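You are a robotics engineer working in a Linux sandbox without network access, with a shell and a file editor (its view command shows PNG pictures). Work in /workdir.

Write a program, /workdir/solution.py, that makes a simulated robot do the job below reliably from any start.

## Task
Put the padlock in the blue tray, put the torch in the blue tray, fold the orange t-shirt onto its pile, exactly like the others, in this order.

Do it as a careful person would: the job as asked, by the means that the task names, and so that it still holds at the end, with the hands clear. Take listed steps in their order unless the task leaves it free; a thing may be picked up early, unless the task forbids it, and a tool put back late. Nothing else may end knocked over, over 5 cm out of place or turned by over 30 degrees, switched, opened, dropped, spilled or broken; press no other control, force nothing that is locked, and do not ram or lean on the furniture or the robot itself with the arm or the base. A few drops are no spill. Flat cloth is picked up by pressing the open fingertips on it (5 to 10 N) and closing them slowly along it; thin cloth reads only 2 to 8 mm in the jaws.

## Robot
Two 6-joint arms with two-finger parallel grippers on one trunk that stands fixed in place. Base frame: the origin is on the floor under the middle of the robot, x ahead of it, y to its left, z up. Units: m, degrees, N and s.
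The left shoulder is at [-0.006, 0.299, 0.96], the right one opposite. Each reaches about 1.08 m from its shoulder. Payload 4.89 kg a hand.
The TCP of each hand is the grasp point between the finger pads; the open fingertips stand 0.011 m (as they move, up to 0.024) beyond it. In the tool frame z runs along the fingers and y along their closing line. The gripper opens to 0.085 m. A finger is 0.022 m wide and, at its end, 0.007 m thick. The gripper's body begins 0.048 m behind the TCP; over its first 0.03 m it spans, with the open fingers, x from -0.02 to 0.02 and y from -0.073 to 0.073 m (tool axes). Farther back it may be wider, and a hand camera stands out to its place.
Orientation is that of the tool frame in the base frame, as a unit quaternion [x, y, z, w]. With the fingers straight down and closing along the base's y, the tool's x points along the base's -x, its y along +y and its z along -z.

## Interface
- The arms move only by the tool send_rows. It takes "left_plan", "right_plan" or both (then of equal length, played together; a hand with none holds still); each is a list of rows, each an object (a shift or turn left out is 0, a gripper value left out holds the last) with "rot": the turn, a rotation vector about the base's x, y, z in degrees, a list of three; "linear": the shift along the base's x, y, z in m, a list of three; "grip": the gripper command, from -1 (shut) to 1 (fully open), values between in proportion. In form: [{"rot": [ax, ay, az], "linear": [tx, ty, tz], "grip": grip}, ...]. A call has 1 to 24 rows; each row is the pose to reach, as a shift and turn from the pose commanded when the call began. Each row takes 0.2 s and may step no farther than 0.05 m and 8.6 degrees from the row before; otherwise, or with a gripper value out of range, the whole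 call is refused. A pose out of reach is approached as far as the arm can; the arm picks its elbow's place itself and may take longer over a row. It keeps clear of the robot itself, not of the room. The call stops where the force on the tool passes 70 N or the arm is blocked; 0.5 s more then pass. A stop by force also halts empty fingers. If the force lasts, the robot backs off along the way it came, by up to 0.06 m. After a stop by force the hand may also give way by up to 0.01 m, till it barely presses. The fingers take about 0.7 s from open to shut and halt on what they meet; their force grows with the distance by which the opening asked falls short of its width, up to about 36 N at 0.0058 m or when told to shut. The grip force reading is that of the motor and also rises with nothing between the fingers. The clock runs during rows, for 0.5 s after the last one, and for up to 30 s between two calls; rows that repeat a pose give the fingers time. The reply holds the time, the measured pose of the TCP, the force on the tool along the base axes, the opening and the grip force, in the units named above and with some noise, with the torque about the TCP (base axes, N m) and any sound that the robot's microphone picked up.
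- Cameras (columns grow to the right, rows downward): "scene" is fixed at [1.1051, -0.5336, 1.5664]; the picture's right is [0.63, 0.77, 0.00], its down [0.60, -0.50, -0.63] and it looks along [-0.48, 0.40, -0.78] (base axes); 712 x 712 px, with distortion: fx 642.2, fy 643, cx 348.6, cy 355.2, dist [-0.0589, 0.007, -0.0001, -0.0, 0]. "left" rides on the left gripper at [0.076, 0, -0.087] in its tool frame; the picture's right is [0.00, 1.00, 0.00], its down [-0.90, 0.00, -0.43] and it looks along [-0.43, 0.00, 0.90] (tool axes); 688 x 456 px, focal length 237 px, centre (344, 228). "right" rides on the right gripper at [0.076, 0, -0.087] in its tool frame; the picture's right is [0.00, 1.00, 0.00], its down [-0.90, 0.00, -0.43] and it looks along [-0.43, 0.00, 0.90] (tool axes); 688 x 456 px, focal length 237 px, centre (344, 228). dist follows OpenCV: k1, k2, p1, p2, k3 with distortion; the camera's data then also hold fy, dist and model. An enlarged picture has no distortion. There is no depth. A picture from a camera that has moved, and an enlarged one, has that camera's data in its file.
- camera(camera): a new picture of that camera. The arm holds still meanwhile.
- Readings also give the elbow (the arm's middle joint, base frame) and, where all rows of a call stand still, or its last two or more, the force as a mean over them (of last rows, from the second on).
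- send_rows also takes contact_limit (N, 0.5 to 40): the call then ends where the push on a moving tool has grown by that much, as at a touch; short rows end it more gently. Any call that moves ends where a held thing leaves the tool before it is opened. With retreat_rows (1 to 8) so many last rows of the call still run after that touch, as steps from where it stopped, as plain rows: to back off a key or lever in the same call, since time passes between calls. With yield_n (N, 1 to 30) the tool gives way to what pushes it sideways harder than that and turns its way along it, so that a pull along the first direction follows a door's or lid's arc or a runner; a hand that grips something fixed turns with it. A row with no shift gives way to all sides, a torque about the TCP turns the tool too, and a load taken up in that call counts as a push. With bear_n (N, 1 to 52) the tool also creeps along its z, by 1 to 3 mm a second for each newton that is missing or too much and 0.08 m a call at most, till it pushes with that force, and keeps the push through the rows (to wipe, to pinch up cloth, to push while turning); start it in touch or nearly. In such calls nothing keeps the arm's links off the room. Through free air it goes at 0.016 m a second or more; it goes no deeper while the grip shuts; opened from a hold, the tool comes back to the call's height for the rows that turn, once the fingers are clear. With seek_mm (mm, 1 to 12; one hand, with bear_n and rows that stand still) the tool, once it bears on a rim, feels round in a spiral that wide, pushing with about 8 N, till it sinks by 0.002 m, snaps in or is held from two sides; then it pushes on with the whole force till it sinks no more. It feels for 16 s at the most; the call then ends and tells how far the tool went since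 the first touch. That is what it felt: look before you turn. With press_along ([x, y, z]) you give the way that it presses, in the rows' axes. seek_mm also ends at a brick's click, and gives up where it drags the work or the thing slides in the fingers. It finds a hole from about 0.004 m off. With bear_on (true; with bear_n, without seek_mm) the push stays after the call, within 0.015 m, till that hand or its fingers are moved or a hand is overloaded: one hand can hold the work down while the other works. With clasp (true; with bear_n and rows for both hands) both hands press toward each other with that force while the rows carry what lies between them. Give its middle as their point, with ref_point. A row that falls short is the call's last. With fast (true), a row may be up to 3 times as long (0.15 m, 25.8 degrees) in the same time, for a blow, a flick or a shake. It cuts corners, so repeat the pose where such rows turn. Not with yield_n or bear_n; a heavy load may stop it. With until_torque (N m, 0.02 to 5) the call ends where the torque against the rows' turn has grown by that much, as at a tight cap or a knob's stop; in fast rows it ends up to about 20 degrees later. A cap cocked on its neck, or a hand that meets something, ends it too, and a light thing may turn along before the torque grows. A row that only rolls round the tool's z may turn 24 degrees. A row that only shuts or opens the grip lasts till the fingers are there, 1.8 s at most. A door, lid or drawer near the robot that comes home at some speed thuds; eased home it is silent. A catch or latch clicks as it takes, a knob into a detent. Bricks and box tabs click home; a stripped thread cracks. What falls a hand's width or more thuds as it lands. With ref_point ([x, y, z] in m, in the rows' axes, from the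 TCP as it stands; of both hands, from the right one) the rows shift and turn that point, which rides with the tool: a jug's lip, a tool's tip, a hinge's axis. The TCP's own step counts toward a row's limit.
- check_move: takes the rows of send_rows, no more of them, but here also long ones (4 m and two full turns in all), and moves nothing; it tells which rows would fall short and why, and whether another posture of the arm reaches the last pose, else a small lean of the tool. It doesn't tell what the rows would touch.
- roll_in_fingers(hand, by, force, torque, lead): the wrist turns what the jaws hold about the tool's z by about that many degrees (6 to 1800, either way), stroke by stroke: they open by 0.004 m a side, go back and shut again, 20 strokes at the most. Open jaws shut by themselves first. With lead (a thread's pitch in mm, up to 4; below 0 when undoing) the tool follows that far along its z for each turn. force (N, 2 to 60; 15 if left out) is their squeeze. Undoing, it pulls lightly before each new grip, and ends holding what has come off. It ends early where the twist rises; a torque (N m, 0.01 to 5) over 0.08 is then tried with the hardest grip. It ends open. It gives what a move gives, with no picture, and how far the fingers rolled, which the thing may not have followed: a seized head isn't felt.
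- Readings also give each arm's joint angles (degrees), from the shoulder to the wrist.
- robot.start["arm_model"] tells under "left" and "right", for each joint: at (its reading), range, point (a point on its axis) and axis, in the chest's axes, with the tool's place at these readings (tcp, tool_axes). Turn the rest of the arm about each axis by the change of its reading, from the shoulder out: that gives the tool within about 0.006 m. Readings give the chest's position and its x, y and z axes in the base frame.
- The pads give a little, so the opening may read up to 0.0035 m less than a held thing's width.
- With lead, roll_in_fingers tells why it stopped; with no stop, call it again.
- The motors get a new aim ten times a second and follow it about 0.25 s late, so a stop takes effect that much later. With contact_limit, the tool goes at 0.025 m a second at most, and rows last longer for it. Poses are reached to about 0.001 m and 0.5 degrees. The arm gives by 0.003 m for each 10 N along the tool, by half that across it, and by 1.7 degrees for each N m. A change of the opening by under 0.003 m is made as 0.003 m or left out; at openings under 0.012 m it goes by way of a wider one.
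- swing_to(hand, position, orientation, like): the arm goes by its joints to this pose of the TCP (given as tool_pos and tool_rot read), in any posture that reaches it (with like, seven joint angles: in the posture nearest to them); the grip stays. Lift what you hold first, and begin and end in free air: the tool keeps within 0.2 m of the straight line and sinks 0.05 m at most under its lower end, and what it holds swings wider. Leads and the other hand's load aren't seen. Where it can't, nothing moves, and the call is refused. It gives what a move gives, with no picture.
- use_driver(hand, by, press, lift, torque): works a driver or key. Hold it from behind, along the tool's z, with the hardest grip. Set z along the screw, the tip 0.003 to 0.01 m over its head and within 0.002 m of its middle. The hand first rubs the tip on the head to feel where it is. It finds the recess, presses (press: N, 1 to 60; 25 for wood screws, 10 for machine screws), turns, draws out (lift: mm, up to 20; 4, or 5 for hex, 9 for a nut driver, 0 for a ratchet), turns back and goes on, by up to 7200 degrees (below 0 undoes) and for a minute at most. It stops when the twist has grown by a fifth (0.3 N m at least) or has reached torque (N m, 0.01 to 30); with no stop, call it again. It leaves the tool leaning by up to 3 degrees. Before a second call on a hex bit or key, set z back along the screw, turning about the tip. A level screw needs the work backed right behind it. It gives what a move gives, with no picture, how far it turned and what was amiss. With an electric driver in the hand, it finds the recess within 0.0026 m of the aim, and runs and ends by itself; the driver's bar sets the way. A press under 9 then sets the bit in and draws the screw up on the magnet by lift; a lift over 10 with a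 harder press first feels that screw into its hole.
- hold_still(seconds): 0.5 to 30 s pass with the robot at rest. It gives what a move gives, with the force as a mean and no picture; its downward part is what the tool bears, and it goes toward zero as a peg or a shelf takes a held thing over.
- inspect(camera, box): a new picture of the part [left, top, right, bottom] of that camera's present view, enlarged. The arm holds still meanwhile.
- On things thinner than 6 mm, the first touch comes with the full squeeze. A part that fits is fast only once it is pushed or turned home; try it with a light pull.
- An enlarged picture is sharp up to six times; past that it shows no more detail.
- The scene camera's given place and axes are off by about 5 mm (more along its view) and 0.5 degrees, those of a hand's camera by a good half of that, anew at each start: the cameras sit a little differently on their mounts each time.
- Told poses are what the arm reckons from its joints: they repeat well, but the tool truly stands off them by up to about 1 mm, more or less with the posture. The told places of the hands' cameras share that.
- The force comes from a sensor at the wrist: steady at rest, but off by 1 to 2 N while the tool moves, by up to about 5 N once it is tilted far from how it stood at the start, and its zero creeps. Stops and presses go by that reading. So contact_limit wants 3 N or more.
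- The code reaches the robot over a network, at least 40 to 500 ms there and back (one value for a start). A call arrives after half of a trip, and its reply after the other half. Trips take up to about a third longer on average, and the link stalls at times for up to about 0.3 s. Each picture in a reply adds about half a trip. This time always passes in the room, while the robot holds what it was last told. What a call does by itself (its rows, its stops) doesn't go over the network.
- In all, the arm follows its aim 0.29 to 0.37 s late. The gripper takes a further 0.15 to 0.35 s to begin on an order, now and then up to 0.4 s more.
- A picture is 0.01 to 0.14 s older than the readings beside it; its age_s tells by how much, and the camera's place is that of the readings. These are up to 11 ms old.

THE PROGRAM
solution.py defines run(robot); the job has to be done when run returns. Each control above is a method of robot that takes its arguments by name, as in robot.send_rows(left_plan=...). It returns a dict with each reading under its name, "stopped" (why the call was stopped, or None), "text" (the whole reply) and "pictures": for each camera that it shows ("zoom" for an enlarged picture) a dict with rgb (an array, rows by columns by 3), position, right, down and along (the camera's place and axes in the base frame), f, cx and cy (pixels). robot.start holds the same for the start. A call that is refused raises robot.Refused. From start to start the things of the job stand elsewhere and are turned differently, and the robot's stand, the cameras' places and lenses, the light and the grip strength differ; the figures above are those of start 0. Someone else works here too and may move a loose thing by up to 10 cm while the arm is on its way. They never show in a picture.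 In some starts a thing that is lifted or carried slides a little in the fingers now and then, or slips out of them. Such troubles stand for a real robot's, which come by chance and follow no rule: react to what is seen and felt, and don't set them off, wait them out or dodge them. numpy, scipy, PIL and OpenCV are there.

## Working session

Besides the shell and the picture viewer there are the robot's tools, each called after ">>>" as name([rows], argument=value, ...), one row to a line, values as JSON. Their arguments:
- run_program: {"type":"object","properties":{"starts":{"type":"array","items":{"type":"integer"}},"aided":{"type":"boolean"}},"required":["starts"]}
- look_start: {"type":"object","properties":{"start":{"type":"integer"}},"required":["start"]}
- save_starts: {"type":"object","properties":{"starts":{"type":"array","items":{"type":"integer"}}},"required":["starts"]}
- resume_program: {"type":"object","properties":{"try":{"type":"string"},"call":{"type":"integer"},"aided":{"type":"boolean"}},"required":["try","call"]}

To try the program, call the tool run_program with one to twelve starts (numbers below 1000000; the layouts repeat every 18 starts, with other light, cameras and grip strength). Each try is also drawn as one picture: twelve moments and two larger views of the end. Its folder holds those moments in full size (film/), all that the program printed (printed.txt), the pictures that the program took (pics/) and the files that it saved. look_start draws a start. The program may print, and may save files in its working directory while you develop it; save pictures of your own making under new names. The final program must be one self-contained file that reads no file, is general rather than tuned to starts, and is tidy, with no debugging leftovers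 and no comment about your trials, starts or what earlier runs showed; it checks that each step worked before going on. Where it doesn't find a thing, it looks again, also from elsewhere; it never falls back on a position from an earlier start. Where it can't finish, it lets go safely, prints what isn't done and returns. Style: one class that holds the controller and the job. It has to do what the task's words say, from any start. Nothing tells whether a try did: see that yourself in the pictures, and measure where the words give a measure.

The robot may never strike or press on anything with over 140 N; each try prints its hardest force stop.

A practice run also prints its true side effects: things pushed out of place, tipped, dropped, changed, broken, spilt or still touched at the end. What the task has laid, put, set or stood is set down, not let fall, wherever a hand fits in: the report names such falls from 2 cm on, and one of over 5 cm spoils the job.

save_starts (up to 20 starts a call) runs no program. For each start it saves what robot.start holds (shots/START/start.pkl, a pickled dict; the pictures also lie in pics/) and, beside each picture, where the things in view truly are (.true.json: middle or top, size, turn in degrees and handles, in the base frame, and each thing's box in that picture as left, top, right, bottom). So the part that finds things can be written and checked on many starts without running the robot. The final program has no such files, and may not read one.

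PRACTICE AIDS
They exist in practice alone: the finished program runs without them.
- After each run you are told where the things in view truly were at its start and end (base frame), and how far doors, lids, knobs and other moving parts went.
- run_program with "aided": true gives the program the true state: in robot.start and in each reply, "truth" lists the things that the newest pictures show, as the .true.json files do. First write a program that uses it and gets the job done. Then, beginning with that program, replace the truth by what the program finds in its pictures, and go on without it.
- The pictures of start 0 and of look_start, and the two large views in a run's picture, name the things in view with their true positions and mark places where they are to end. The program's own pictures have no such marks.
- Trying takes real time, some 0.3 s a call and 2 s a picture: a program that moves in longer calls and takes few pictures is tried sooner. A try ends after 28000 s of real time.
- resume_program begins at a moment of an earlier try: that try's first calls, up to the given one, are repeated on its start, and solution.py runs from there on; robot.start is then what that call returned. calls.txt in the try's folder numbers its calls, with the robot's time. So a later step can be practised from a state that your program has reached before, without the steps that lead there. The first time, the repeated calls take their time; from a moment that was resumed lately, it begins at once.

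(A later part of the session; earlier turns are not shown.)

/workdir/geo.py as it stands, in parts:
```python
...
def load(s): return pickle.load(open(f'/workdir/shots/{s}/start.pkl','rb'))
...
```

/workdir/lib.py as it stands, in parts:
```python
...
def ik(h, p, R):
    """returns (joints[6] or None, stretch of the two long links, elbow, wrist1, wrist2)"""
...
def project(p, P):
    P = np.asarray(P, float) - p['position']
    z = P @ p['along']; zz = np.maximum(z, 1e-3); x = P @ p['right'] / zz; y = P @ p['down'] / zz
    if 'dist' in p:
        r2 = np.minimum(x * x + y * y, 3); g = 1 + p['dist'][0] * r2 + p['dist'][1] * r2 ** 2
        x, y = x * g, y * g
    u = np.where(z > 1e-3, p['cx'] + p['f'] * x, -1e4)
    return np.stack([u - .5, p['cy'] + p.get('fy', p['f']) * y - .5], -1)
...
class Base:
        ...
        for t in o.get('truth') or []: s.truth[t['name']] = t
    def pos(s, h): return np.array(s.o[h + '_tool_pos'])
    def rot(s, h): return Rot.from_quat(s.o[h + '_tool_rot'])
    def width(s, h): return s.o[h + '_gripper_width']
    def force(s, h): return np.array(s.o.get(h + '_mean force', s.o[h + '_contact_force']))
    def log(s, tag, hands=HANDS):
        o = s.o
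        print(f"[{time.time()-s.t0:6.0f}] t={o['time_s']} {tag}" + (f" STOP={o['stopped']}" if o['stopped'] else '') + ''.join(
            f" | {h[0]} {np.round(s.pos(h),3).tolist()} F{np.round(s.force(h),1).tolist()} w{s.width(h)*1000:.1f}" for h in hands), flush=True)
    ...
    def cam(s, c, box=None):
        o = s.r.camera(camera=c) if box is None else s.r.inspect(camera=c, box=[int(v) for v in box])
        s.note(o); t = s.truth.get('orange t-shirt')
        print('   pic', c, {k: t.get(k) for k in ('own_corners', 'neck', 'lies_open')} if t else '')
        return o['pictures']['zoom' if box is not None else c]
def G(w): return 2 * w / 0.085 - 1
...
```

View /workdir/view/a.png

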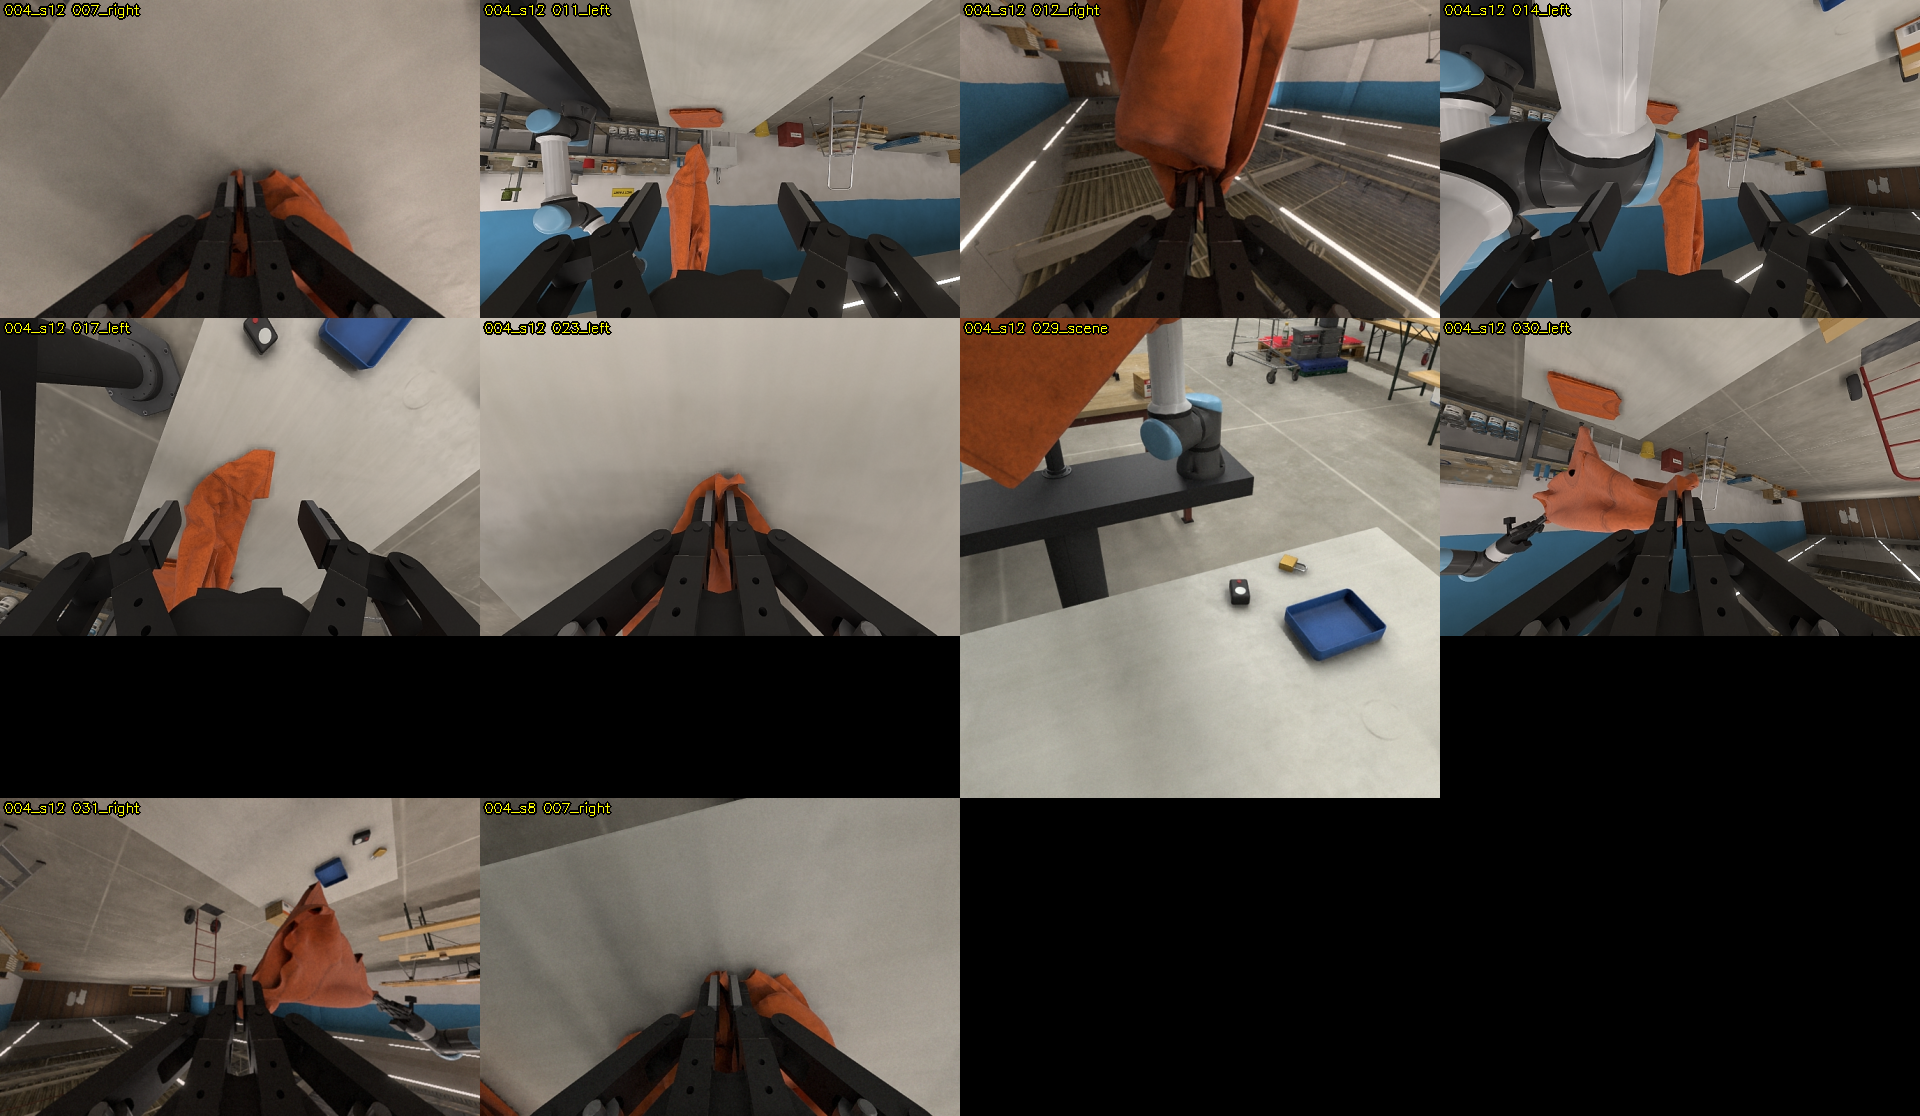

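```bash
cd /workdir; cat > core.py <<'E'
"""Puts the padlock and the torch in the blue tray, then folds the orange t-shirt onto its pile."""
import cv2
import numpy as np
from scipy import ndimage
from scipy.spatial.transform import Rotation as Rot

HANDS = ("left", "right")
SIDE = {"left": 1, "right": -1}
OTHER = {"left": "right", "right": "left"}
UP = np.array([0.0, 0.0, 1.0])
TABLE = 0.74
OPEN = 0.085
JOINT_LOW = np.array([-165, -90, 8, -60, 14, -170])
JOINT_HIGH = np.array([165, 107, 155, 268, 160, 170])
FINGER_OUTLINE = np.array([(0, 456), (95, 340), (165, 322), (208, 283), (238, 257), (272, 257), (272, 298),
                           (247, 347), (258, 400), (285, 377), (344, 377), (344, 456)])
THINGS = {"padlock": dict(height=0.019, width=0.042, length=0.038),
          "torch": dict(height=0.028, width=0.042, length=0.062)}
TRAY_RIM, TRAY_FLOOR = 0.035, 0.004


class Setback(Exception):
    """A step did not work out; the caller looks again and starts over."""


# ---------------------------------------------------------------- geometry

def unit(v):
    v = np.asarray(v, float)
    return v / (np.linalg.norm(v) + 1e-12)


def at(p, z):
    return np.array([p[0], p[1], z], float)


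def heading(v):
    return np.degrees(np.arctan2(v[1], v[0]))


def toward(angle):
    return np.array([np.cos(np.radians(angle)), np.sin(np.radians(angle)), 0.0])


def wrap(angle, period=360):
    return (angle + period / 2) % period - period / 2


def gap(a, b):
    return float(np.hypot(a[0] - b[0], a[1] - b[1]))


def turned(yaw=0.0, lean=0.0):
    """Fingers down, closing across the heading yaw, their tips leaning toward it."""
    return Rot.from_euler("ZY", [yaw, 180 - lean], degrees=True)


def shoulder(hand):
    return np.array([0.06, 0.42 * SIDE[hand], 0.96])


def joints(hand, position, rotation):
    """The arm's six angles for a tool pose, elbow up, or None beyond its reach."""
    side, axes = SIDE[hand], rotation.as_matrix()
    along = axes[:, 2]
    wrist = position - 0.242 * along - shoulder(hand)
    radius = np.hypot(wrist[0], wrist[1])
    if radius < 0.2:
        return None
    swing = np.arctan2(wrist[1], wrist[0]) + side * np.arcsin(0.134 / radius)
    outward = np.array([np.cos(swing), np.sin(swing), 0.0])
    sideways = np.array([-outward[1], outward[0], 0.0])
    rise = np.arctan2(along @ outward, -along[2])
    link = outward * np.cos(rise) + UP * np.sin(rise)
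    out, up = wrist @ outward - 0.1 * np.cos(rise), wrist[2] - 0.1 * np.sin(rise)
    bend = (out ** 2 + up ** 2 - 0.425 ** 2 - 0.392 ** 2) / (2 * 0.425 * 0.392)
    if abs(bend) > 1:
        return None
    elbow = np.arccos(bend)
    lift = np.arctan2(out, up) - np.arctan2(0.392 * np.sin(elbow), 0.425 + 0.392 * np.cos(elbow))
    roll = np.arctan2(side * (link @ axes[:, 1]) * -1, -link @ axes[:, 0])
    return np.degrees([-side * swing, lift, elbow, rise + lift + elbow, np.arccos(-side * along @ sideways), roll])


def reachable(hand, position, rotation, elbow=8):
    q = joints(hand, position, rotation)
    return q is not None and q[2] > elbow and bool(np.all(q > JOINT_LOW) and np.all(q < JOINT_HIGH))


def tip_length(opening):
    """How far the fingertips stand beyond the TCP at this opening."""
    return 0.024 - 0.057 + np.sqrt(0.057 ** 2 - (opening / 2 - 0.005) ** 2)


def tcp_for(spot, rotation, opening):
    """The TCP at which the lowest edge of the fingertips is at spot."""
    along, across = rotation.apply(UP), rotation.apply([1.0, 0.0, 0.0])
    return spot - along * tip_length(opening) + 0.011 * across * np.clip(across[2] * 8, -1, 1)


# ---------------------------------------------------------------- pictures

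def project(picture, points):
    rays = points - picture["position"]
    depth = rays @ picture["along"]
    ahead = np.maximum(depth, 1e-3)
    x, y = rays @ picture["right"] / ahead, rays @ picture["down"] / ahead
    if "dist" in picture:
        r2 = np.minimum(x * x + y * y, 3)
        stretch = 1 + picture["dist"][0] * r2 + picture["dist"][1] * r2 ** 2
        x, y = x * stretch, y * stretch
    column = np.where(depth > 1e-3, picture["cx"] + picture["f"] * x - 0.5, -1e4)
    return np.stack([column, picture["cy"] + picture.get("fy", picture["f"]) * y - 0.5], -1)


def plan_view(picture, low, high, cell, z=TABLE):
    """The picture laid on the level z: rows run along x, columns along y, from the corner low."""
    x, y = np.meshgrid(np.arange(low[0], high[0], cell), np.arange(low[1], high[1], cell), indexing="ij")
    pixels = project(picture, np.stack([x, y, np.full_like(x, z)], -1)).astype(np.float32)
    clear = picture.get("clear", np.ones(picture["rgb"].shape[:2], np.uint8))
    return dict(rgb=cv2.remap(picture["rgb"], pixels, None, cv2.INTER_LINEAR),
                seen=cv2.remap(clear, pixels, None, cv2.INTER_NEAREST) > 0,
                low=np.array(low[:2], float), cell=cell, x=x, y=y)


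def channels(view):
    return cv2.split(cv2.GaussianBlur(view["rgb"], (0, 0), 0.8).astype(np.float32))


def colour_mask(view, name):
    r, g, b = channels(view)
    if name == "cloth":
        mask = (r > 1.5 * g) & (r > 1.8 * b) & (r - g > 12) & (g > 0.75 * b)
    elif name == "tray":
        mask = (b > 1.5 * r) & (b > 1.2 * g) & (b - r > 14)
    elif name == "padlock":
        mask = (g > 1.4 * b) & (r > 0.95 * g) & (r < 1.55 * g) & (g - b > 16)
    else:
        grey = np.median(g[view["seen"]]) if view["seen"].any() else 0
        mask = (np.maximum(r, b) < 0.48 * grey) & (np.abs(r - b) < 8 + 0.25 * g)
    return mask & view["seen"]


def pieces(view, mask, least):
    """The mask's connected parts of at least that area, holes filled, the largest first."""
    outlines = cv2.findContours(mask.astype(np.uint8), cv2.RETR_EXTERNAL, cv2.CHAIN_APPROX_NONE)[0]
    found = []
    for outline in outlines:
        area = cv2.contourArea(outline) * view["cell"] ** 2
        if area >= least:
            filled = cv2.drawContours(np.zeros(mask.shape, np.uint8), [outline], 0, 1, -1) > 0
            found.append(dict(area=area, mask=filled, outline=view["low"] + outline[:, 0, ::-1] * view["cell"]))
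    return sorted(found, key=lambda piece: -piece["area"])


def rectangle(points):
    """The least rectangle round the points: its middle, the heading of its long side, length and width."""
    middle, (first, second), angle = cv2.minAreaRect((points * 1000).astype(np.float32))
    if first < second:
        first, second, angle = second, first, angle + 90
    return dict(middle=np.array(middle) / 1000, yaw=wrap(angle, 180), length=first / 1000, width=second / 1000)


def patch(view, middle, yaw, length, width):
    """The cells of a view that lie in a rectangle."""
    c, s = toward(yaw)[:2]
    dx, dy = view["x"] - middle[0], view["y"] - middle[1]
    return (np.abs(dx * c + dy * s) < length / 2) & (np.abs(dy * c - dx * s) < width / 2)


def grown(mask, cells):
    size = 2 * int(cells) + 1
    return cv2.dilate(mask.astype(np.uint8), cv2.getStructuringElement(cv2.MORPH_ELLIPSE, (size, size))) > 0


def shrunk(mask, cells):
    return ~grown(~mask, cells)


def find_tray(picture, low, high, cell):
    view = plan_view(picture, low, high, cell, TABLE + TRAY_RIM)
    for piece in pieces(view, shrunk(grown(colour_mask(view, "tray"), 2), 2), 0.012):
        box = rectangle(piece["outline"])
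        if 0.155 < box["length"] < 0.21 and 0.115 < box["width"] < 0.17:
            return box
    return None


def find_thing(picture, name, low, high, cell):
    """The padlock's body or the torch: its middle and the heading of its length."""
    size = THINGS[name]
    view = plan_view(picture, low, high, cell, TABLE + size["height"] - 0.002)
    r, g, b = channels(view)
    mask = shrunk(grown(colour_mask(view, name), 0.002 / cell), 0.002 / cell)
    best = None
    for piece in pieces(view, mask, 0.4 * size["width"] * size["length"]):
        box = rectangle(piece["outline"])
        box["misfit"] = (abs(box["length"] - max(size["length"], size["width"]))
                         + abs(box["width"] - min(size["length"], size["width"])))
        if box["misfit"] > 0.05 or (grown(piece["mask"], 2) & ~view["seen"]).any():
            continue
        if name == "torch":
            lens = piece["mask"] & (np.minimum(r, b) > 2 * np.median(g[piece["mask"]]) + 10)
            if lens.sum() * cell ** 2 < 0.00012:
                continue
        if best is None or box["misfit"] < best["misfit"]:
            best = box
    if best is not None and name == "padlock":
        plain = (r < 1.3 * b + 8) & (b < 1.3 * r + 8)
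        edges = np.hypot(cv2.Sobel(g, -1, 1, 0), cv2.Sobel(g, -1, 0, 1)) * shrunk(plain, 0.002 / cell)
        best["yaw"] = max((best["yaw"] + turn for turn in (0, 90, 180, 270)), key=lambda yaw: edges[
            patch(view, best["middle"] + 0.04 * toward(yaw)[:2], yaw, 0.022, 0.036)].sum())
    return best


def find_near_edge(views):
    """The x of the table's edge on the robot's side: the nearest long straight step in brightness."""
    steps = []
    for view in views:
        grey = np.log(channels(view)[1] + 8)
        step = np.zeros_like(grey)
        step[2:-2] = np.clip(grey[4:] - grey[:-4], -0.15, 0.15)
        steps.append(np.where(shrunk(view["seen"], 3), step, 0))
    profile = np.abs(np.hstack(steps).sum(axis=1))
    xs = views[0]["x"][:, 0]
    profile[xs > 0.72] = 0
    profile = ndimage.uniform_filter1d(profile, 3)
    return float(xs[np.argmax(profile)])


class Job:
    def __init__(self, robot):
        self.robot = robot
        self.now = robot.start
        self.edge = None
        self.tray = None
        self.pile = None

    # ------------------------------------------------------------ moving

    def position(self, hand):
        return np.array(self.now[hand + "_tool_pos"])

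    def rotation(self, hand):
        return Rot.from_quat(self.now[hand + "_tool_rot"])

    def opening(self, hand):
        return self.now[hand + "_gripper_width"]

    def force(self, hand):
        return np.array(self.now.get(hand + "_mean force", self.now[hand + "_contact_force"]))

    def send(self, **plan):
        self.now = self.robot.send_rows(**plan)
        return self.now["stopped"]

    def between(self, hand, start, end, share):
        """A rotation part of the way from start to end, by the way that keeps the wrist off its stops."""
        turn = (end * start.inv()).as_rotvec()
        return Rot.from_rotvec(turn * share) * start

    def move(self, step=0.048, rest=0, **ways):
        """Goes through waypoints (position, rotation, opening); None keeps a value. Returns why it stopped."""
        options = {key: ways.pop(key) for key in list(ways) if key not in HANDS}
        ways = {hand: way if isinstance(way, list) else [way] for hand, way in ways.items()}
        turn = 8.2
        if step > 0.05:
            options["fast"] = True
            turn = min(24.0, 190 * step)
        last = {hand: (self.position(hand), self.rotation(hand)) for hand in ways}
        poses = {hand: [] for hand in ways}
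        for index in range(max(map(len, ways.values()))):
            legs, count = {}, 1
            for hand, way in ways.items():
                position, rotation, opening = (*(way[index] if index < len(way) else ()), None, None, None)[:3]
                position = last[hand][0] if position is None else np.array(position, float)
                rotation = last[hand][1] if rotation is None else rotation
                legs[hand] = (position, (rotation * last[hand][1].inv()).as_rotvec(), opening)
                count = max(count, np.ceil(np.linalg.norm(position - last[hand][0]) / step),
                            np.ceil(np.degrees(np.linalg.norm(legs[hand][1])) / turn))
            for hand, (position, spin, opening) in legs.items():
                start, facing = last[hand]
                poses[hand] += [(start + (position - start) * share, Rot.from_rotvec(spin * share) * facing, opening)
                                for share in np.arange(1, count + 1) / count]
                last[hand] = poses[hand][-1][:2]
        for hand in poses:
            poses[hand] += [(*last[hand], None)] * rest
        return self.play(poses, options)

    def play(self, poses, options):
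        total = len(next(iter(poses.values())))
        origin = {hand: (self.position(hand), self.rotation(hand)) for hand in poses}
        for first in range(0, total, 24):
            plan = {}
            for hand in poses:
                start, facing = origin[hand]
                rows = plan[hand + "_plan"] = []
                for position, rotation, opening in poses[hand][first:first + 24]:
                    rows.append({"linear": (position - start).tolist(),
                                 "rot": (rotation * facing.inv()).as_rotvec(degrees=True).tolist()})
                    if opening is not None:
                        rows[-1]["grip"] = float(np.clip(2 * opening / OPEN - 1, -1, 1))
                    origin[hand] = (position, rotation)
            if self.send(**plan, **options):
                break
        return self.now["stopped"]

    def route(self, hand, position, rotation, opening=None):
        """Two waypoints to a pose, turning the way round that keeps the wrist's last joint within its range."""
        start, facing = self.position(hand), self.rotation(hand)
        middle = (start + position) / 2
        halfway = Rot.from_rotvec((rotation * facing.inv()).as_rotvec() / 2) * facing
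        ends = joints(hand, start, facing), joints(hand, position, rotation)
        between = joints(hand, middle, halfway)
        if between is not None and all(end is not None for end in ends):
            off = wrap((ends[0][5] + ends[1][5]) / 2 - between[5])
            if abs(off) > 90:
                halfway = halfway * Rot.from_euler("z", 180, degrees=True)
        return [(middle, halfway, opening), (position, rotation)]

    def travel(self, step=0.1, **goals):
        return self.move(step, **{hand: self.route(hand, *goal) for hand, goal in goals.items()})

    def grip(self, hand, opening):
        return self.move(**{hand: (None, None, opening)})

    # ------------------------------------------------------------ looking

    def picture(self, camera):
        picture = dict(self.robot.camera(camera=camera)["pictures"][camera])
        if camera in HANDS:
            clear = np.ones(picture["rgb"].shape[:2], np.uint8)
            if self.opening(camera) > OPEN - 0.006:
                mirrored = np.array([clear.shape[1], 0]) + FINGER_OUTLINE * (-1, 1)
                cv2.fillPoly(clear, [FINGER_OUTLINE], 0)
                cv2.fillPoly(clear, [mirrored], 0)
            else:
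                clear[232:] = 0
            picture["clear"] = clear
        return picture

    def viewpoint(self, hand, spot, height, yaw=0.0):
        """A pose that holds the hand's camera as nearly as it can straight over the spot."""
        away = unit(at(spot, 0) - at(shoulder(hand), 0))
        for back in np.arange(0, 0.7, 0.02):
            camera = at(spot, TABLE + height) - back * away
            slant = np.degrees(np.arctan2(back * away @ toward(yaw), height))
            for extra in (0, 6, 12):
                rotation = turned(yaw, slant + extra)
                position = camera - rotation.apply([0.076, 0, -0.087])
                if reachable(hand, position, rotation, 18):
                    return position, rotation, OPEN
        raise Setback("no place to look from")

    def park(self, hand):
        return np.array([0.5, 0.55 * SIDE[hand], 1.2]), turned(0, 10), OPEN

    def survey(self):
        """Finds the table's edge, the tray and the pile from above."""
        self.travel(**{hand: (np.array([0.6, y, 1.33]), turned(0, 8), OPEN)
                       for hand, y in (("left", 0.3), ("right", -0.5))})
        pictures = {hand: self.picture(hand) for hand in HANDS}
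        self.edge = find_near_edge([plan_view(pictures[hand], (0.36, y - 0.4), (0.76, y + 0.4), 0.0025)
                                    for hand, y in (("left", 0.1), ("right", -0.4))])
        return pictures

    # ------------------------------------------------------------ padlock and torch

    def nearer_hand(self, spot):
        return "left" if spot[1] > -0.12 else "right"

    def search(self, finder, pictures=()):
        """Runs a finder over the table on the given pictures, then on new ones from other places."""
        low, high = (self.edge, -1.1), (self.edge + 0.6, 0.95)
        for picture in pictures:
            found = finder(picture, low, high, 0.002)
            if found:
                return found
        for hand, y in (("left", 0.3), ("left", 0.6), ("left", 0.0), ("right", -0.3), ("right", -0.7)):
            self.travel(**{hand: self.viewpoint(hand, (self.edge + 0.2, y), 0.45), OTHER[hand]: self.park(OTHER[hand])})
            found = finder(self.picture(hand), low, high, 0.002) or finder(self.picture("scene"), low, high, 0.002)
            if found:
                return found
        return None

    def look_closely(self, hand, finder, rough, height):
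        """Looks from straight above, again while the thing is not under the camera."""
        for _ in range(3):
            self.travel(**{hand: self.viewpoint(hand, rough["middle"], height)})
            found = finder(self.picture(hand), rough["middle"] - 0.22, rough["middle"] + 0.22, 0.001)
            if found is None:
                raise Setback("lost sight of it")
            if gap(found["middle"], rough["middle"]) < 0.03:
                break
            rough = found
        return found

    def carry_plan(self, hand, thing, spot, yaw):
        """The tool's rotations for taking a thing and for setting it down level, its length along yaw."""
        best = None
        for lean in (0, 8, -8, 16, -16, 24, -24, 32, -32):
            for take in (thing["yaw"], thing["yaw"] + 180):
                for put in (yaw, yaw + 180):
                    poses = [(at(place, TABLE + rise), turned(angle, lean))
                             for place, angle in ((thing["middle"], take), (spot, put)) for rise in (0.02, 0.12)]
                    if all(reachable(hand, *pose, 20) for pose in poses):
                        cost = 8 * abs(lean) + sum(abs(joints(hand, *pose)[5]) for pose in poses) / 8
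                        if best is None or cost < best[0]:
                            best = (cost, poses[0][1], poses[2][1], lean)
        if best is None:
            raise Setback("out of reach")
        return best[1:]

    def in_tray(self, thing):
        offset = thing["middle"] - self.tray["middle"]
        return (abs(offset @ toward(self.tray["yaw"])[:2]) < 0.066
                and abs(offset @ toward(self.tray["yaw"] + 90)[:2]) < 0.046)

    def tray_spot(self, end):
        along = toward(90 + wrap(self.tray["yaw"] - 90, 180))[:2]
        return self.tray["middle"] + 0.033 * end * along

    def put_in_tray(self, name, end, pictures):
        def finder(picture, low, high, cell):
            return find_thing(picture, name, low, high, cell)

        thing, tray = self.search(finder, pictures), self.search(find_tray, pictures)
        if thing is None or tray is None:
            raise Setback(f"the {name} or the tray is not to be seen")
        hand = self.nearer_hand((thing["middle"] + tray["middle"]) / 2)
        self.travel(**{OTHER[hand]: self.park(OTHER[hand])})
        self.tray = self.look_closely(hand, find_tray, tray, 0.27)
        thing = self.look_closely(hand, finder, thing, 0.24)
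        if self.in_tray(thing):
            return
        take, put, lean = self.carry_plan(hand, thing, self.tray_spot(end), self.tray["yaw"] + 90)
        width = THINGS[name]["width"]

        def grasp_at(place, rotation, floor):
            tips = at(place, floor + 0.004) + np.tan(np.radians(lean)) * 0.008 * unit(at(-rotation.apply([1.0, 0, 0]), 0))
            return tcp_for(tips, rotation, width) + 0 * UP

        grasp = grasp_at(thing["middle"], take, TABLE)
        self.travel(**{hand: (grasp + 0.1 * UP, take, OPEN)})
        again = finder(self.picture(hand), thing["middle"] - 0.15, thing["middle"] + 0.15, 0.001)
        if again is None or gap(again["middle"], thing["middle"]) > 0.014:
            raise Setback(f"the {name} has been moved")
        self.move(**{hand: [(grasp + 0.07 * UP, take, width + 0.022), (grasp + 0.04 * UP, take)]}, rest=1)
        if self.move(**{hand: (grasp, take)}, contact_limit=8):
            self.move(**{hand: (grasp + 0.1 * UP, take)})
            raise Setback(f"touched something beside the {name}")
        self.grip(hand, 0)
        if abs(self.opening(hand) - width) > 0.007:
            self.grip(hand, OPEN)
            self.move(**{hand: (grasp + 0.1 * UP, take)})
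            raise Setback(f"the {name} is not rightly in the jaws")
        self.carry(hand, [(grasp + 0.02 * UP, take), (grasp + 0.09 * UP, take)])
        for _ in range(3):
            goal = grasp_at(self.tray_spot(end), put, TABLE + TRAY_FLOOR)
            self.carry(hand, self.route(hand, goal + 0.09 * UP, put))
            break
        self.carry(hand, [(goal + 0.045 * UP, put)])
        self.move(**{hand: (goal - 0.004 * UP, put)}, contact_limit=5)
        if self.position(hand)[2] > goal[2] + 0.012:
            print("landed high")
        self.grip(hand, width + 0.012)
        self.move(**{hand: [(self.position(hand) + 0.02 * UP,), (self.position(hand) + 0.1 * UP,)]})
        self.tray = self.look_closely(hand, find_tray, self.tray, 0.27)
        thing = finder(self.picture(hand), self.tray["middle"] - 0.2, self.tray["middle"] + 0.2, 0.001)
        if thing is None or not self.in_tray(thing):
            raise Setback(f"the {name} is not in the tray")

    def carry(self, hand, way):
        self.move(**{hand: way})
        if self.opening(hand) < 0.02:
            raise Setback("it slipped out of the jaws")
E
cat > dev.py <<'E'
import sys, os, re, time, traceback, pickle
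from core import *
import core
class Dev:
    """mixin: logging to log.txt, truth"""
    def __init__(s, robot):
        s.t0=time.time(); s.f=open('log.txt','w'); s.truth={}; s.npic=0
        m=re.search(r'start(\d+)',os.getcwd()); s.no=int(m.group(1)) if m else -1
        s.note(robot.start)
        for name in ('camera','inspect'):
            pass
        super().__init__(robot)
    def say(s,*a): print(*a,file=s.f,flush=True)
    def note(s,o):
        for t in o.get('truth') or []: s.truth[t['name']]=t
    def where(s):
        return '<'.join([f.name for f in traceback.extract_stack()[:-2] if f.name not in('send','play','move','travel','run','<module>','grip','picture') and ('core' in f.filename or 'solution' in f.filename)][::-1][:3])
    def send(s,**plan):
        r=super().send(**plan); o=s.now; s.note(o)
        hs=[h for h in HANDS if h+'_plan' in plan]
        s.say(f"[{time.time()-s.t0:5.0f}] t={o['time_s']} {s.where()} n={len(plan[hs[0]+'_plan'])}"+''.join(f" | {h[0]} {np.round(s.position(h),3).tolist()} F{np.round(s.force(h),1).tolist()} w{s.opening(h)*1000:.1f}" for h in hs))
        extra=[l for l in o['text'].split('\n') if not re.match(r'(time_s|left_|right_|chest|(left|right) joints allow|stops so far)',l)]
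        if extra: s.say('     !!',extra)
        return r
    def picture(s,c):
        cam=s.robot.camera
        class R:
            def camera(_,camera):
                o=cam(camera=camera); s.note(o); return o
        rb=s.robot; s.robot=R()
        try: p=super().picture(c)
        finally: s.robot=rb
        t=s.truth.get('orange t-shirt'); s.npic+=1
        last=sorted(f for f in os.listdir('pics') if f.endswith('.png'))[-1]
        s.say('   pic',last,s.where(),*([t.get('own_corners'),t.get('neck'),t.get('lies_open')] if t else []))
        return p
E
cat > solution.py <<'E'
import sys; sys.path.insert(0,'/workdir')
from dev import *
class X(Dev,Job): pass
def run(robot):
    x=X(robot)
    pics=list(x.survey().values()); x.say('edge',x.edge)
    for name,end in (('padlock',1),('torch',-1)):
        for k in range(4):
            try: x.put_in_tray(name,end,pics if k==0 else ()); break
            except Setback as e: x.say('SETBACK',e); print(name,e)
    print('edge',x.edge)
E
python3 -c "
from core import *
import lib
for h,p,R in [('right',[0.6,-0.58,1.1],turned(0,30)),('left',[0.4718, 0.0399, 1.1021],turned(0,0)),('right',[0.7003,-0.18,1.65],turned(20,80)),('left',[0.7003,-0.18,1.],turned(70,20))]:
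    print(joints(h,np.array(p),R), lib.ik(h,np.array(p),R)[0])
"
```

```text
[-38.28350825  -5.10346424 112.1654593  131.44173527  71.95423453
 -34.35420754] [-38.28350825  -5.10346424 112.1654593  131.44173527  71.95423453
 -34.35420754]
[28.87350755  7.29208738 88.19191577 95.48400315 90.         28.87350755] [28.87350755  7.29208738 88.19191577 95.48400315 90.         28.87350755]
[  3.33493552  10.8217196   45.70041441 136.09311865  73.59532888
  -2.97564582] [  3.33493552  10.8217196   45.70041441 136.09311865  73.59532888
  -2.97564582]
None None
```

```bash
cd /workdir; cat > t1.py <<'E'
from core import *
import geo, json
for s in range(18):
    d=geo.load(s); T={}
    for c in ['scene','left','right']:
        for th in json.load(open(f'shots/{s}/pics/000_{c}.true.json'))['things']: T[th['name']]=th
    out=[]
    for c in ['scene','left']:
        p=d['pictures'][c]
        for n in ('padlock','torch','tray'):
            f=find_tray(p,(0.45,-1.1),(1.1,.95),.002) if n=='tray' else find_thing(p,n,(0.45,-1.1),(1.1,.95),.002)
            t=T[n]['centre'] if n!='tray' else T['blue tray inside']['top']
            out.append('  --  ' if f is None else f"{gap(f['middle'],t)*1000:3.0f}/{wrap(f['yaw']-(T[n]['yaw'] if n!='tray' else 90)-(90 if n!='tray' else 0),180):4.0f}")
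    print(s,*out,sep='  ')
E
python3 t1.py
```

```text
0    4/  -1   15/   0   17/   0   19/  -0    --     14/   0
1    6/   1    --     13/   0   22/  -0    8/  -1   14/   0
2   24/  -2    --     22/   0   17/   2    --      9/   0
3   14/  -0    --     17/   0   13/  -0    6/  -0    7/   0
4   19/   2    --      3/   0   14/  -1    2/  -0    6/   0
5    3/  -1   16/   4   11/   0    7/   2   20/  -0    7/   0
6   33/   1    --     19/   0   15/   1    9/   0    9/   0
7   30/  -1    --     19/   0   16/   3    2/  -1    4/   0
8   26/   4    --     16/   0   20/   0   15/   1   12/   0
9   15/   1    --      4/   0   16/   6    1/  -0    5/   0
10   23/   1    --     10/   0   19/   1    --     13/   0
11   20/  -1    2/   0    0/   0   16/  -1    8/   2    9/   0
12   19/   3   11/  -2   12/   0   21/  -0    8/  -1   12/   0
13   33/   4    --     23/   0   17/   4    8/  -0    6/   0
14   20/  -1    --      7/   0   13/  -0    --     16/   0
15   18/  -3    --      5/   0   19/  -3    3/   0    8/   0
16   42/  -0    --     30/   0   20/  -0    --     21/   0
17    7/   5    --      9/   0   19/   2   11/   1   11/   0
```

>>> run_program(starts=[0,1,2,4,6,7,9,10,13,14,15,16], aided=true)

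```text
start 0: the program ran to its end; ended at 46 s after 60 calls; force stops 0; side effects: none; picture: runs/005_start0/film.png
truly, at the start (base frame, m): padlock middle [0.725, -0.042, 0.749], turned -107.0 degrees; blue tray inside top [0.87, 0.0, 0.744], turned -90.0 degrees; torch middle [0.843, -0.181, 0.754], turned -125.0 degrees; orange t-shirt middle [0.901, -0.423, 0.781], its own corners (two of the hem, then the upper outer ends) [[0.783, -0.343, 0.742], [0.907, -0.405, 0.741], [0.797, -0.472, 0.743], [0.857, -0.328, 0.741]], the middle of its top edge [1.033, -0.471, 0.749], 13% lying open
truly, at the end (base frame, m): padlock middle [0.725, -0.042, 0.749], turned -107.0 degrees; blue tray inside top [0.87, 0.0, 0.744], turned -90.0 degrees; torch middle [0.843, -0.181, 0.754], turned -125.0 degrees; orange t-shirt middle [0.901, -0.423, 0.781], its own corners (two of the hem, then the upper outer ends) [[0.783, -0.343, 0.742], [0.907, -0.405, 0.741], [0.797, -0.472, 0.743], [0.857, -0.328, 0.741]], the middle of its top edge [1.033, -0.471, 0.749], 13% lying open; blue tray middle [0.87, 0.0, 0.757], turned -90.0 degrees; carton of work gloves middle [1.28, 0.17, 0.795], turned -85.0 degrees
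padlock lost sight of it
padlock lost sight of it
padlock lost sight of it
padlock lost sight of it
torch lost sight of it
torch lost sight of it
torch lost sight of it
torch lost sight of it
edge 0.6000000000000002

start 1: the program ran to its end; ended at 96 s after 75 calls; force stops 0; side effects: none; picture: runs/005_start1/film.png
truly, at the start (base frame, m): padlock middle [0.566, 0.148, 0.749], turned -159.0 degrees; blue tray inside top [0.77, 0.3, 0.744], turned -90.0 degrees; torch middle [0.607, 0.275, 0.754], turned 115.0 degrees; orange t-shirt middle [0.8, -0.106, 0.781], its own corners (two of the hem, then the upper outer ends) [[0.691, -0.014, 0.742], [0.807, -0.089, 0.741], [0.692, -0.145, 0.743], [0.765, -0.006, 0.741]], the middle of its top edge [0.927, -0.166, 0.749], 13% lying open; blue tray middle [0.77, 0.3, 0.757], turned -90.0 degrees
truly, at the end (base frame, m): padlock middle [0.753, 0.333, 0.753], turned -90.0 degrees; blue tray inside top [0.77, 0.3, 0.744], turned -90.0 degrees; torch middle [0.768, 0.267, 0.758], turned 89.0 degrees; orange t-shirt middle [0.8, -0.106, 0.781], its own corners (two of the hem, then the upper outer ends) [[0.691, -0.014, 0.742], [0.807, -0.089, 0.741], [0.692, -0.145, 0.743], [0.765, -0.006, 0.741]], the middle of its top edge [0.927, -0.166, 0.749], 13% lying open; blue tray middle [0.77, 0.3, 0.757], turned -90.0 degrees; carton of work gloves middle [1.18, 0.47, 0.795], turned -85.0 degrees
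padlock it slipped out of the jaws
padlock it slipped out of the jaws
edge 0.5025000000000002

start 2: the program ran to its end; ended at 78 s after 64 calls; force stops 0; side effects: none; picture: runs/005_start2/film.png
truly, at the start (base frame, m): padlock middle [0.595, 0.281, 0.749], turned -47.0 degrees; blue tray inside top [0.77, 0.2, 0.744], turned -90.0 degrees; torch middle [0.712, 0.032, 0.754], turned -24.0 degrees; orange t-shirt middle [0.809, -0.181, 0.781], its own corners (two of the hem, then the upper outer ends) [[0.687, -0.105, 0.742], [0.813, -0.163, 0.741], [0.706, -0.234, 0.743], [0.761, -0.087, 0.741]], the middle of its top edge [0.942, -0.224, 0.749], 13% lying open; blue tray middle [0.77, 0.2, 0.757], turned -90.0 degrees
truly, at the end (base frame, m): padlock middle [0.786, 0.231, 0.753], turned -90.0 degrees; blue tray inside top [0.77, 0.2, 0.744], turned -90.0 degrees; torch middle [0.712, 0.032, 0.754], turned -24.0 degrees; orange t-shirt middle [0.809, -0.181, 0.781], its own corners (two of the hem, then the upper outer ends) [[0.687, -0.105, 0.742], [0.813, -0.163, 0.741], [0.706, -0.234, 0.743], [0.761, -0.087, 0.741]], the middle of its top edge [0.942, -0.224, 0.749], 13% lying open; blue tray middle [0.77, 0.2, 0.757], turned -90.0 degrees
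torch the torch has been moved
torch the torch has been moved
torch the torch has been moved
torch the torch has been moved
edge 0.5000000000000001

start 4: the program ran to its end; ended at 92 s after 57 calls; force stops 0; side effects: none; picture: runs/005_start4/film.png
truly, at the start (base frame, m): padlock middle [0.689, 0.217, 0.749], turned -103.0 degrees; blue tray inside top [0.82, 0.15, 0.744], turned -90.0 degrees; torch middle [0.624, 0.13, 0.754], turned 106.0 degrees; orange t-shirt middle [0.863, -0.338, 0.781], its own corners (two of the hem, then the upper outer ends) [[0.737, -0.271, 0.742], [0.866, -0.32, 0.741], [0.765, -0.399, 0.743], [0.808, -0.248, 0.741]], the middle of its top edge [0.999, -0.371, 0.749], 13% lying open; blue tray middle [0.82, 0.15, 0.757], turned -90.0 degrees
truly, at the end (base frame, m): padlock middle [0.835, 0.181, 0.753], turned -90.0 degrees; blue tray inside top [0.82, 0.15, 0.744], turned -90.0 degrees; torch middle [0.822, 0.116, 0.758], turned 90.0 degrees; orange t-shirt middle [0.863, -0.338, 0.781], its own corners (two of the hem, then the upper outer ends) [[0.737, -0.271, 0.742], [0.866, -0.32, 0.741], [0.765, -0.399, 0.743], [0.808, -0.248, 0.741]], the middle of its top edge [0.999, -0.371, 0.749], 13% lying open; blue tray middle [0.82, 0.15, 0.757], turned -90.0 degrees; carton of work gloves middle [1.23, 0.32, 0.795], turned -85.0 degrees
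padlock the padlock is not rightly in the jaws
edge 0.5525000000000002

start 6: the program ran to its end; ended at 54 s after 41 calls; force stops 0; side effects: none; picture: runs/005_start6/film.png
truly, at the start (base frame, m): padlock middle [0.636, -0.077, 0.749], turned 71.0 degrees; blue tray inside top [0.82, 0.15, 0.744], turned -90.0 degrees; torch middle [0.674, 0.257, 0.754], turned -180.0 degrees; orange t-shirt middle [0.823, -0.354, 0.781], its own corners (two of the hem, then the upper outer ends) [[0.698, -0.285, 0.742], [0.827, -0.336, 0.741], [0.723, -0.413, 0.743], [0.77, -0.263, 0.741]], the middle of its top edge [0.959, -0.39, 0.749], 13% lying open; blue tray middle [0.82, 0.15, 0.757], turned -90.0 degrees
truly, at the end (base frame, m): padlock middle [0.803, 0.18, 0.753], turned 90.0 degrees; blue tray inside top [0.82, 0.15, 0.744], turned -90.0 degrees; torch middle [0.817, 0.114, 0.758], turned -90.0 degrees; orange t-shirt middle [0.823, -0.354, 0.781], its own corners (two of the hem, then the upper outer ends) [[0.698, -0.285, 0.742], [0.827, -0.336, 0.741], [0.723, -0.413, 0.743], [0.77, -0.263, 0.741]], the middle of its top edge [0.959, -0.39, 0.749], 13% lying open; blue tray middle [0.82, 0.15, 0.757], turned -90.0 degrees; carton of work gloves middle [1.23, 0.32, 0.795], turned -85.0 degrees
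edge 0.5500000000000002

start 7: the program ran to its end; ended at 126 s after 88 calls; force stops 0; side effects: none; picture: runs/005_start7/film.png
truly, at the start (base frame, m): padlock middle [0.6, 0.162, 0.749], turned 60.0 degrees; blue tray inside top [0.77, 0.2, 0.744], turned -90.0 degrees; torch middle [0.583, 0.282, 0.754], turned -26.0 degrees; orange t-shirt middle [0.807, -0.305, 0.781], its own corners (two of the hem, then the upper outer ends) [[0.682, -0.235, 0.742], [0.811, -0.287, 0.741], [0.707, -0.363, 0.743], [0.754, -0.214, 0.741]], the middle of its top edge [0.942, -0.341, 0.749], 13% lying open; blue tray middle [0.77, 0.2, 0.757], turned -90.0 degrees
truly, at the end (base frame, m): padlock middle [0.754, 0.232, 0.753], turned 90.0 degrees; blue tray inside top [0.77, 0.2, 0.744], turned -90.0 degrees; torch middle [0.583, 0.282, 0.754], turned -26.0 degrees; orange t-shirt middle [0.807, -0.305, 0.781], its own corners (two of the hem, then the upper outer ends) [[0.682, -0.235, 0.742], [0.811, -0.287, 0.741], [0.707, -0.363, 0.743], [0.754, -0.214, 0.741]], the middle of its top edge [0.942, -0.341, 0.749], 13% lying open; blue tray middle [0.77, 0.2, 0.757], turned -90.0 degrees
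torch the torch or the tray is not to be seen
torch the torch or the tray is not to be seen
torch the torch or the tray is not to be seen
torch the torch or the tray is not to be seen
edge 0.5000000000000001

start 9: the program ran to its end; ended at 54 s after 41 calls; force stops 0; side effects: none; picture: runs/005_start9/film.png
truly, at the start (base frame, m): padlock middle [0.597, 0.438, 0.749], turned 174.0 degrees; blue tray inside top [0.82, 0.4, 0.744], turned -90.0 degrees; torch middle [0.614, 0.319, 0.754], turned 168.0 degrees; orange t-shirt middle [0.876, -0.068, 0.781], its own corners (two of the hem, then the upper outer ends) [[0.733, -0.074, 0.742], [0.87, -0.051, 0.741], [0.822, -0.17, 0.743], [0.784, -0.018, 0.741]], the middle of its top edge [1.011, -0.028, 0.749], 13% lying open
truly, at the end (base frame, m): padlock middle [0.805, 0.434, 0.753], turned 90.0 degrees; blue tray inside top [0.82, 0.4, 0.744], turned -90.0 degrees; torch middle [0.821, 0.367, 0.758], turned 90.0 degrees; orange t-shirt middle [0.876, -0.068, 0.781], its own corners (two of the hem, then the upper outer ends) [[0.733, -0.074, 0.742], [0.87, -0.051, 0.741], [0.822, -0.17, 0.743], [0.784, -0.018, 0.741]], the middle of its top edge [1.011, -0.028, 0.749], 13% lying open; blue tray middle [0.82, 0.4, 0.757], turned -90.0 degrees; carton of work gloves middle [1.23, 0.57, 0.795], turned -85.0 degrees
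edge 0.5475000000000001

start 10: the program ran to its end; ended at 106 s after 102 calls; force stops 0; side effects: none; picture: runs/005_start10/film.png
truly, at the start (base frame, m): padlock middle [0.602, 0.542, 0.749], turned -1.0 degrees; blue tray inside top [0.65, 0.294, 0.744], turned 90.0 degrees; torch middle [0.513, 0.304, 0.754], turned -10.0 degrees; orange t-shirt middle [0.771, -0.096, 0.781], its own corners (two of the hem, then the upper outer ends) [[0.659, -0.007, 0.742], [0.778, -0.078, 0.741], [0.664, -0.138, 0.743], [0.734, 0.002, 0.741]], the middle of its top edge [0.899, -0.153, 0.749], 13% lying open; blue tray middle [0.65, 0.294, 0.757], turned 90.0 degrees
truly, at the end (base frame, m): padlock middle [0.661, 0.327, 0.753], turned -89.0 degrees; blue tray inside top [0.65, 0.294, 0.744], turned 90.0 degrees; torch middle [0.513, 0.304, 0.754], turned -10.0 degrees; orange t-shirt middle [0.771, -0.096, 0.781], its own corners (two of the hem, then the upper outer ends) [[0.659, -0.007, 0.742], [0.778, -0.078, 0.741], [0.664, -0.138, 0.743], [0.734, 0.002, 0.741]], the middle of its top edge [0.899, -0.153, 0.749], 13% lying open; blue tray middle [0.65, 0.294, 0.757], turned 90.0 degrees
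padlock touched something beside the padlock
torch the torch or the tray is not to be seen
torch the torch or the tray is not to be seen
torch the torch or the tray is not to be seen
torch the torch or the tray is not to be seen
edge 0.45000000000000007

start 13: the program ran to its end; ended at 98 s after 85 calls; force stops 0; side effects: none; picture: runs/005_start13/film.png
truly, at the start (base frame, m): padlock middle [0.593, 0.296, 0.749], turned 86.0 degrees; blue tray inside top [0.72, 0.15, 0.744], turned -90.0 degrees; torch middle [0.522, 0.027, 0.754], turned 49.0 degrees; orange t-shirt middle [0.791, -0.339, 0.781], its own corners (two of the hem, then the upper outer ends) [[0.673, -0.26, 0.742], [0.797, -0.321, 0.741], [0.688, -0.389, 0.743], [0.746, -0.244, 0.741]], the middle of its top edge [0.924, -0.386, 0.749], 13% lying open; blue tray middle [0.72, 0.15, 0.757], turned -90.0 degrees
truly, at the end (base frame, m): padlock middle [0.705, 0.182, 0.753], turned 90.0 degrees; blue tray inside top [0.72, 0.15, 0.744], turned -90.0 degrees; torch middle [0.539, 0.028, 0.754], turned 47.0 degrees; orange t-shirt middle [0.791, -0.339, 0.781], its own corners (two of the hem, then the upper outer ends) [[0.673, -0.26, 0.742], [0.797, -0.321, 0.741], [0.688, -0.389, 0.743], [0.746, -0.244, 0.741]], the middle of its top edge [0.924, -0.386, 0.749], 13% lying open; blue tray middle [0.72, 0.15, 0.757], turned -90.0 degrees
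torch it slipped out of the jaws
torch the torch or the tray is not to be seen
torch the torch or the tray is not to be seen
torch the torch or the tray is not to be seen
edge 0.45250000000000007

start 14: the program ran to its end; ended at 52 s after 43 calls; force stops 0; side effects: none; picture: runs/005_start14/film.png
truly, at the start (base frame, m): padlock middle [0.702, 0.565, 0.749], turned 120.0 degrees; blue tray inside top [0.87, 0.4, 0.744], turned -90.0 degrees; torch middle [0.725, 0.459, 0.754], turned -88.0 degrees; orange t-shirt middle [0.916, -0.107, 0.781], its own corners (two of the hem, then the upper outer ends) [[0.803, -0.02, 0.742], [0.923, -0.089, 0.741], [0.81, -0.15, 0.743], [0.877, -0.009, 0.741]], the middle of its top edge [1.045, -0.162, 0.749], 13% lying open
truly, at the end (base frame, m): padlock middle [0.852, 0.434, 0.753], turned 90.0 degrees; blue tray inside top [0.87, 0.4, 0.744], turned -90.0 degrees; torch middle [0.87, 0.369, 0.758], turned -90.0 degrees; orange t-shirt middle [0.916, -0.107, 0.781], its own corners (two of the hem, then the upper outer ends) [[0.803, -0.02, 0.742], [0.923, -0.089, 0.741], [0.81, -0.15, 0.743], [0.877, -0.009, 0.741]], the middle of its top edge [1.045, -0.162, 0.749], 13% lying open; blue tray middle [0.87, 0.4, 0.757], turned -90.0 degrees; carton of work gloves middle [1.28, 0.57, 0.795], turned -85.0 degrees
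edge 0.5950000000000002

start 15: the program ran to its end; ended at 53 s after 41 calls; force stops 0; side effects: none; picture: runs/005_start15/film.png
truly, at the start (base frame, m): padlock middle [0.667, 0.497, 0.749], turned 3.0 degrees; blue tray inside top [0.87, 0.4, 0.744], turned -90.0 degrees; torch middle [0.697, 0.339, 0.754], turned 149.0 degrees; orange t-shirt middle [0.923, -0.108, 0.781], its own corners (two of the hem, then the upper outer ends) [[0.791, -0.054, 0.742], [0.925, -0.089, 0.741], [0.832, -0.178, 0.743], [0.86, -0.024, 0.741]], the middle of its top edge [1.062, -0.127, 0.749], 13% lying open
truly, at the end (base frame, m): padlock middle [0.887, 0.432, 0.753], turned -90.0 degrees; blue tray inside top [0.87, 0.4, 0.744], turned -90.0 degrees; torch middle [0.871, 0.367, 0.758], turned 90.0 degrees; orange t-shirt middle [0.923, -0.108, 0.781], its own corners (two of the hem, then the upper outer ends) [[0.791, -0.054, 0.742], [0.925, -0.089, 0.741], [0.832, -0.178, 0.743], [0.86, -0.024, 0.741]], the middle of its top edge [1.062, -0.127, 0.749], 13% lying open; blue tray middle [0.87, 0.4, 0.757], turned -90.0 degrees; carton of work gloves middle [1.28, 0.57, 0.795], turned -85.0 degrees
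edge 0.6000000000000002

start 16: the program ran to its end; ended at 91 s after 88 calls; force stops 0; side effects: none; picture: runs/005_start16/film.png
truly, at the start (base frame, m): padlock middle [0.776, 0.66, 0.749], turned -14.0 degrees; blue tray inside top [0.87, 0.5, 0.744], turned -90.0 degrees; torch middle [0.676, 0.597, 0.754], turned 118.0 degrees; orange t-shirt middle [0.881, 0.082, 0.781], its own corners (two of the hem, then the upper outer ends) [[0.738, 0.086, 0.742], [0.876, 0.1, 0.741], [0.82, -0.016, 0.743], [0.792, 0.138, 0.741]], the middle of its top edge [1.018, 0.113, 0.749], 13% lying open
truly, at the end (base frame, m): padlock middle [0.882, 0.534, 0.753], turned -90.0 degrees; blue tray inside top [0.87, 0.5, 0.744], turned -90.0 degrees; torch middle [0.676, 0.597, 0.754], turned 118.0 degrees; orange t-shirt middle [0.881, 0.082, 0.781], its own corners (two of the hem, then the upper outer ends) [[0.738, 0.086, 0.742], [0.876, 0.1, 0.741], [0.82, -0.016, 0.743], [0.792, 0.138, 0.741]], the middle of its top edge [1.018, 0.113, 0.749], 13% lying open; blue tray middle [0.87, 0.5, 0.757], turned -90.0 degrees
torch the torch or the tray is not to be seen
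torch the torch or the tray is not to be seen
torch the torch or the tray is not to be seen
torch the torch or the tray is not to be seen
edge 0.5975000000000001
```

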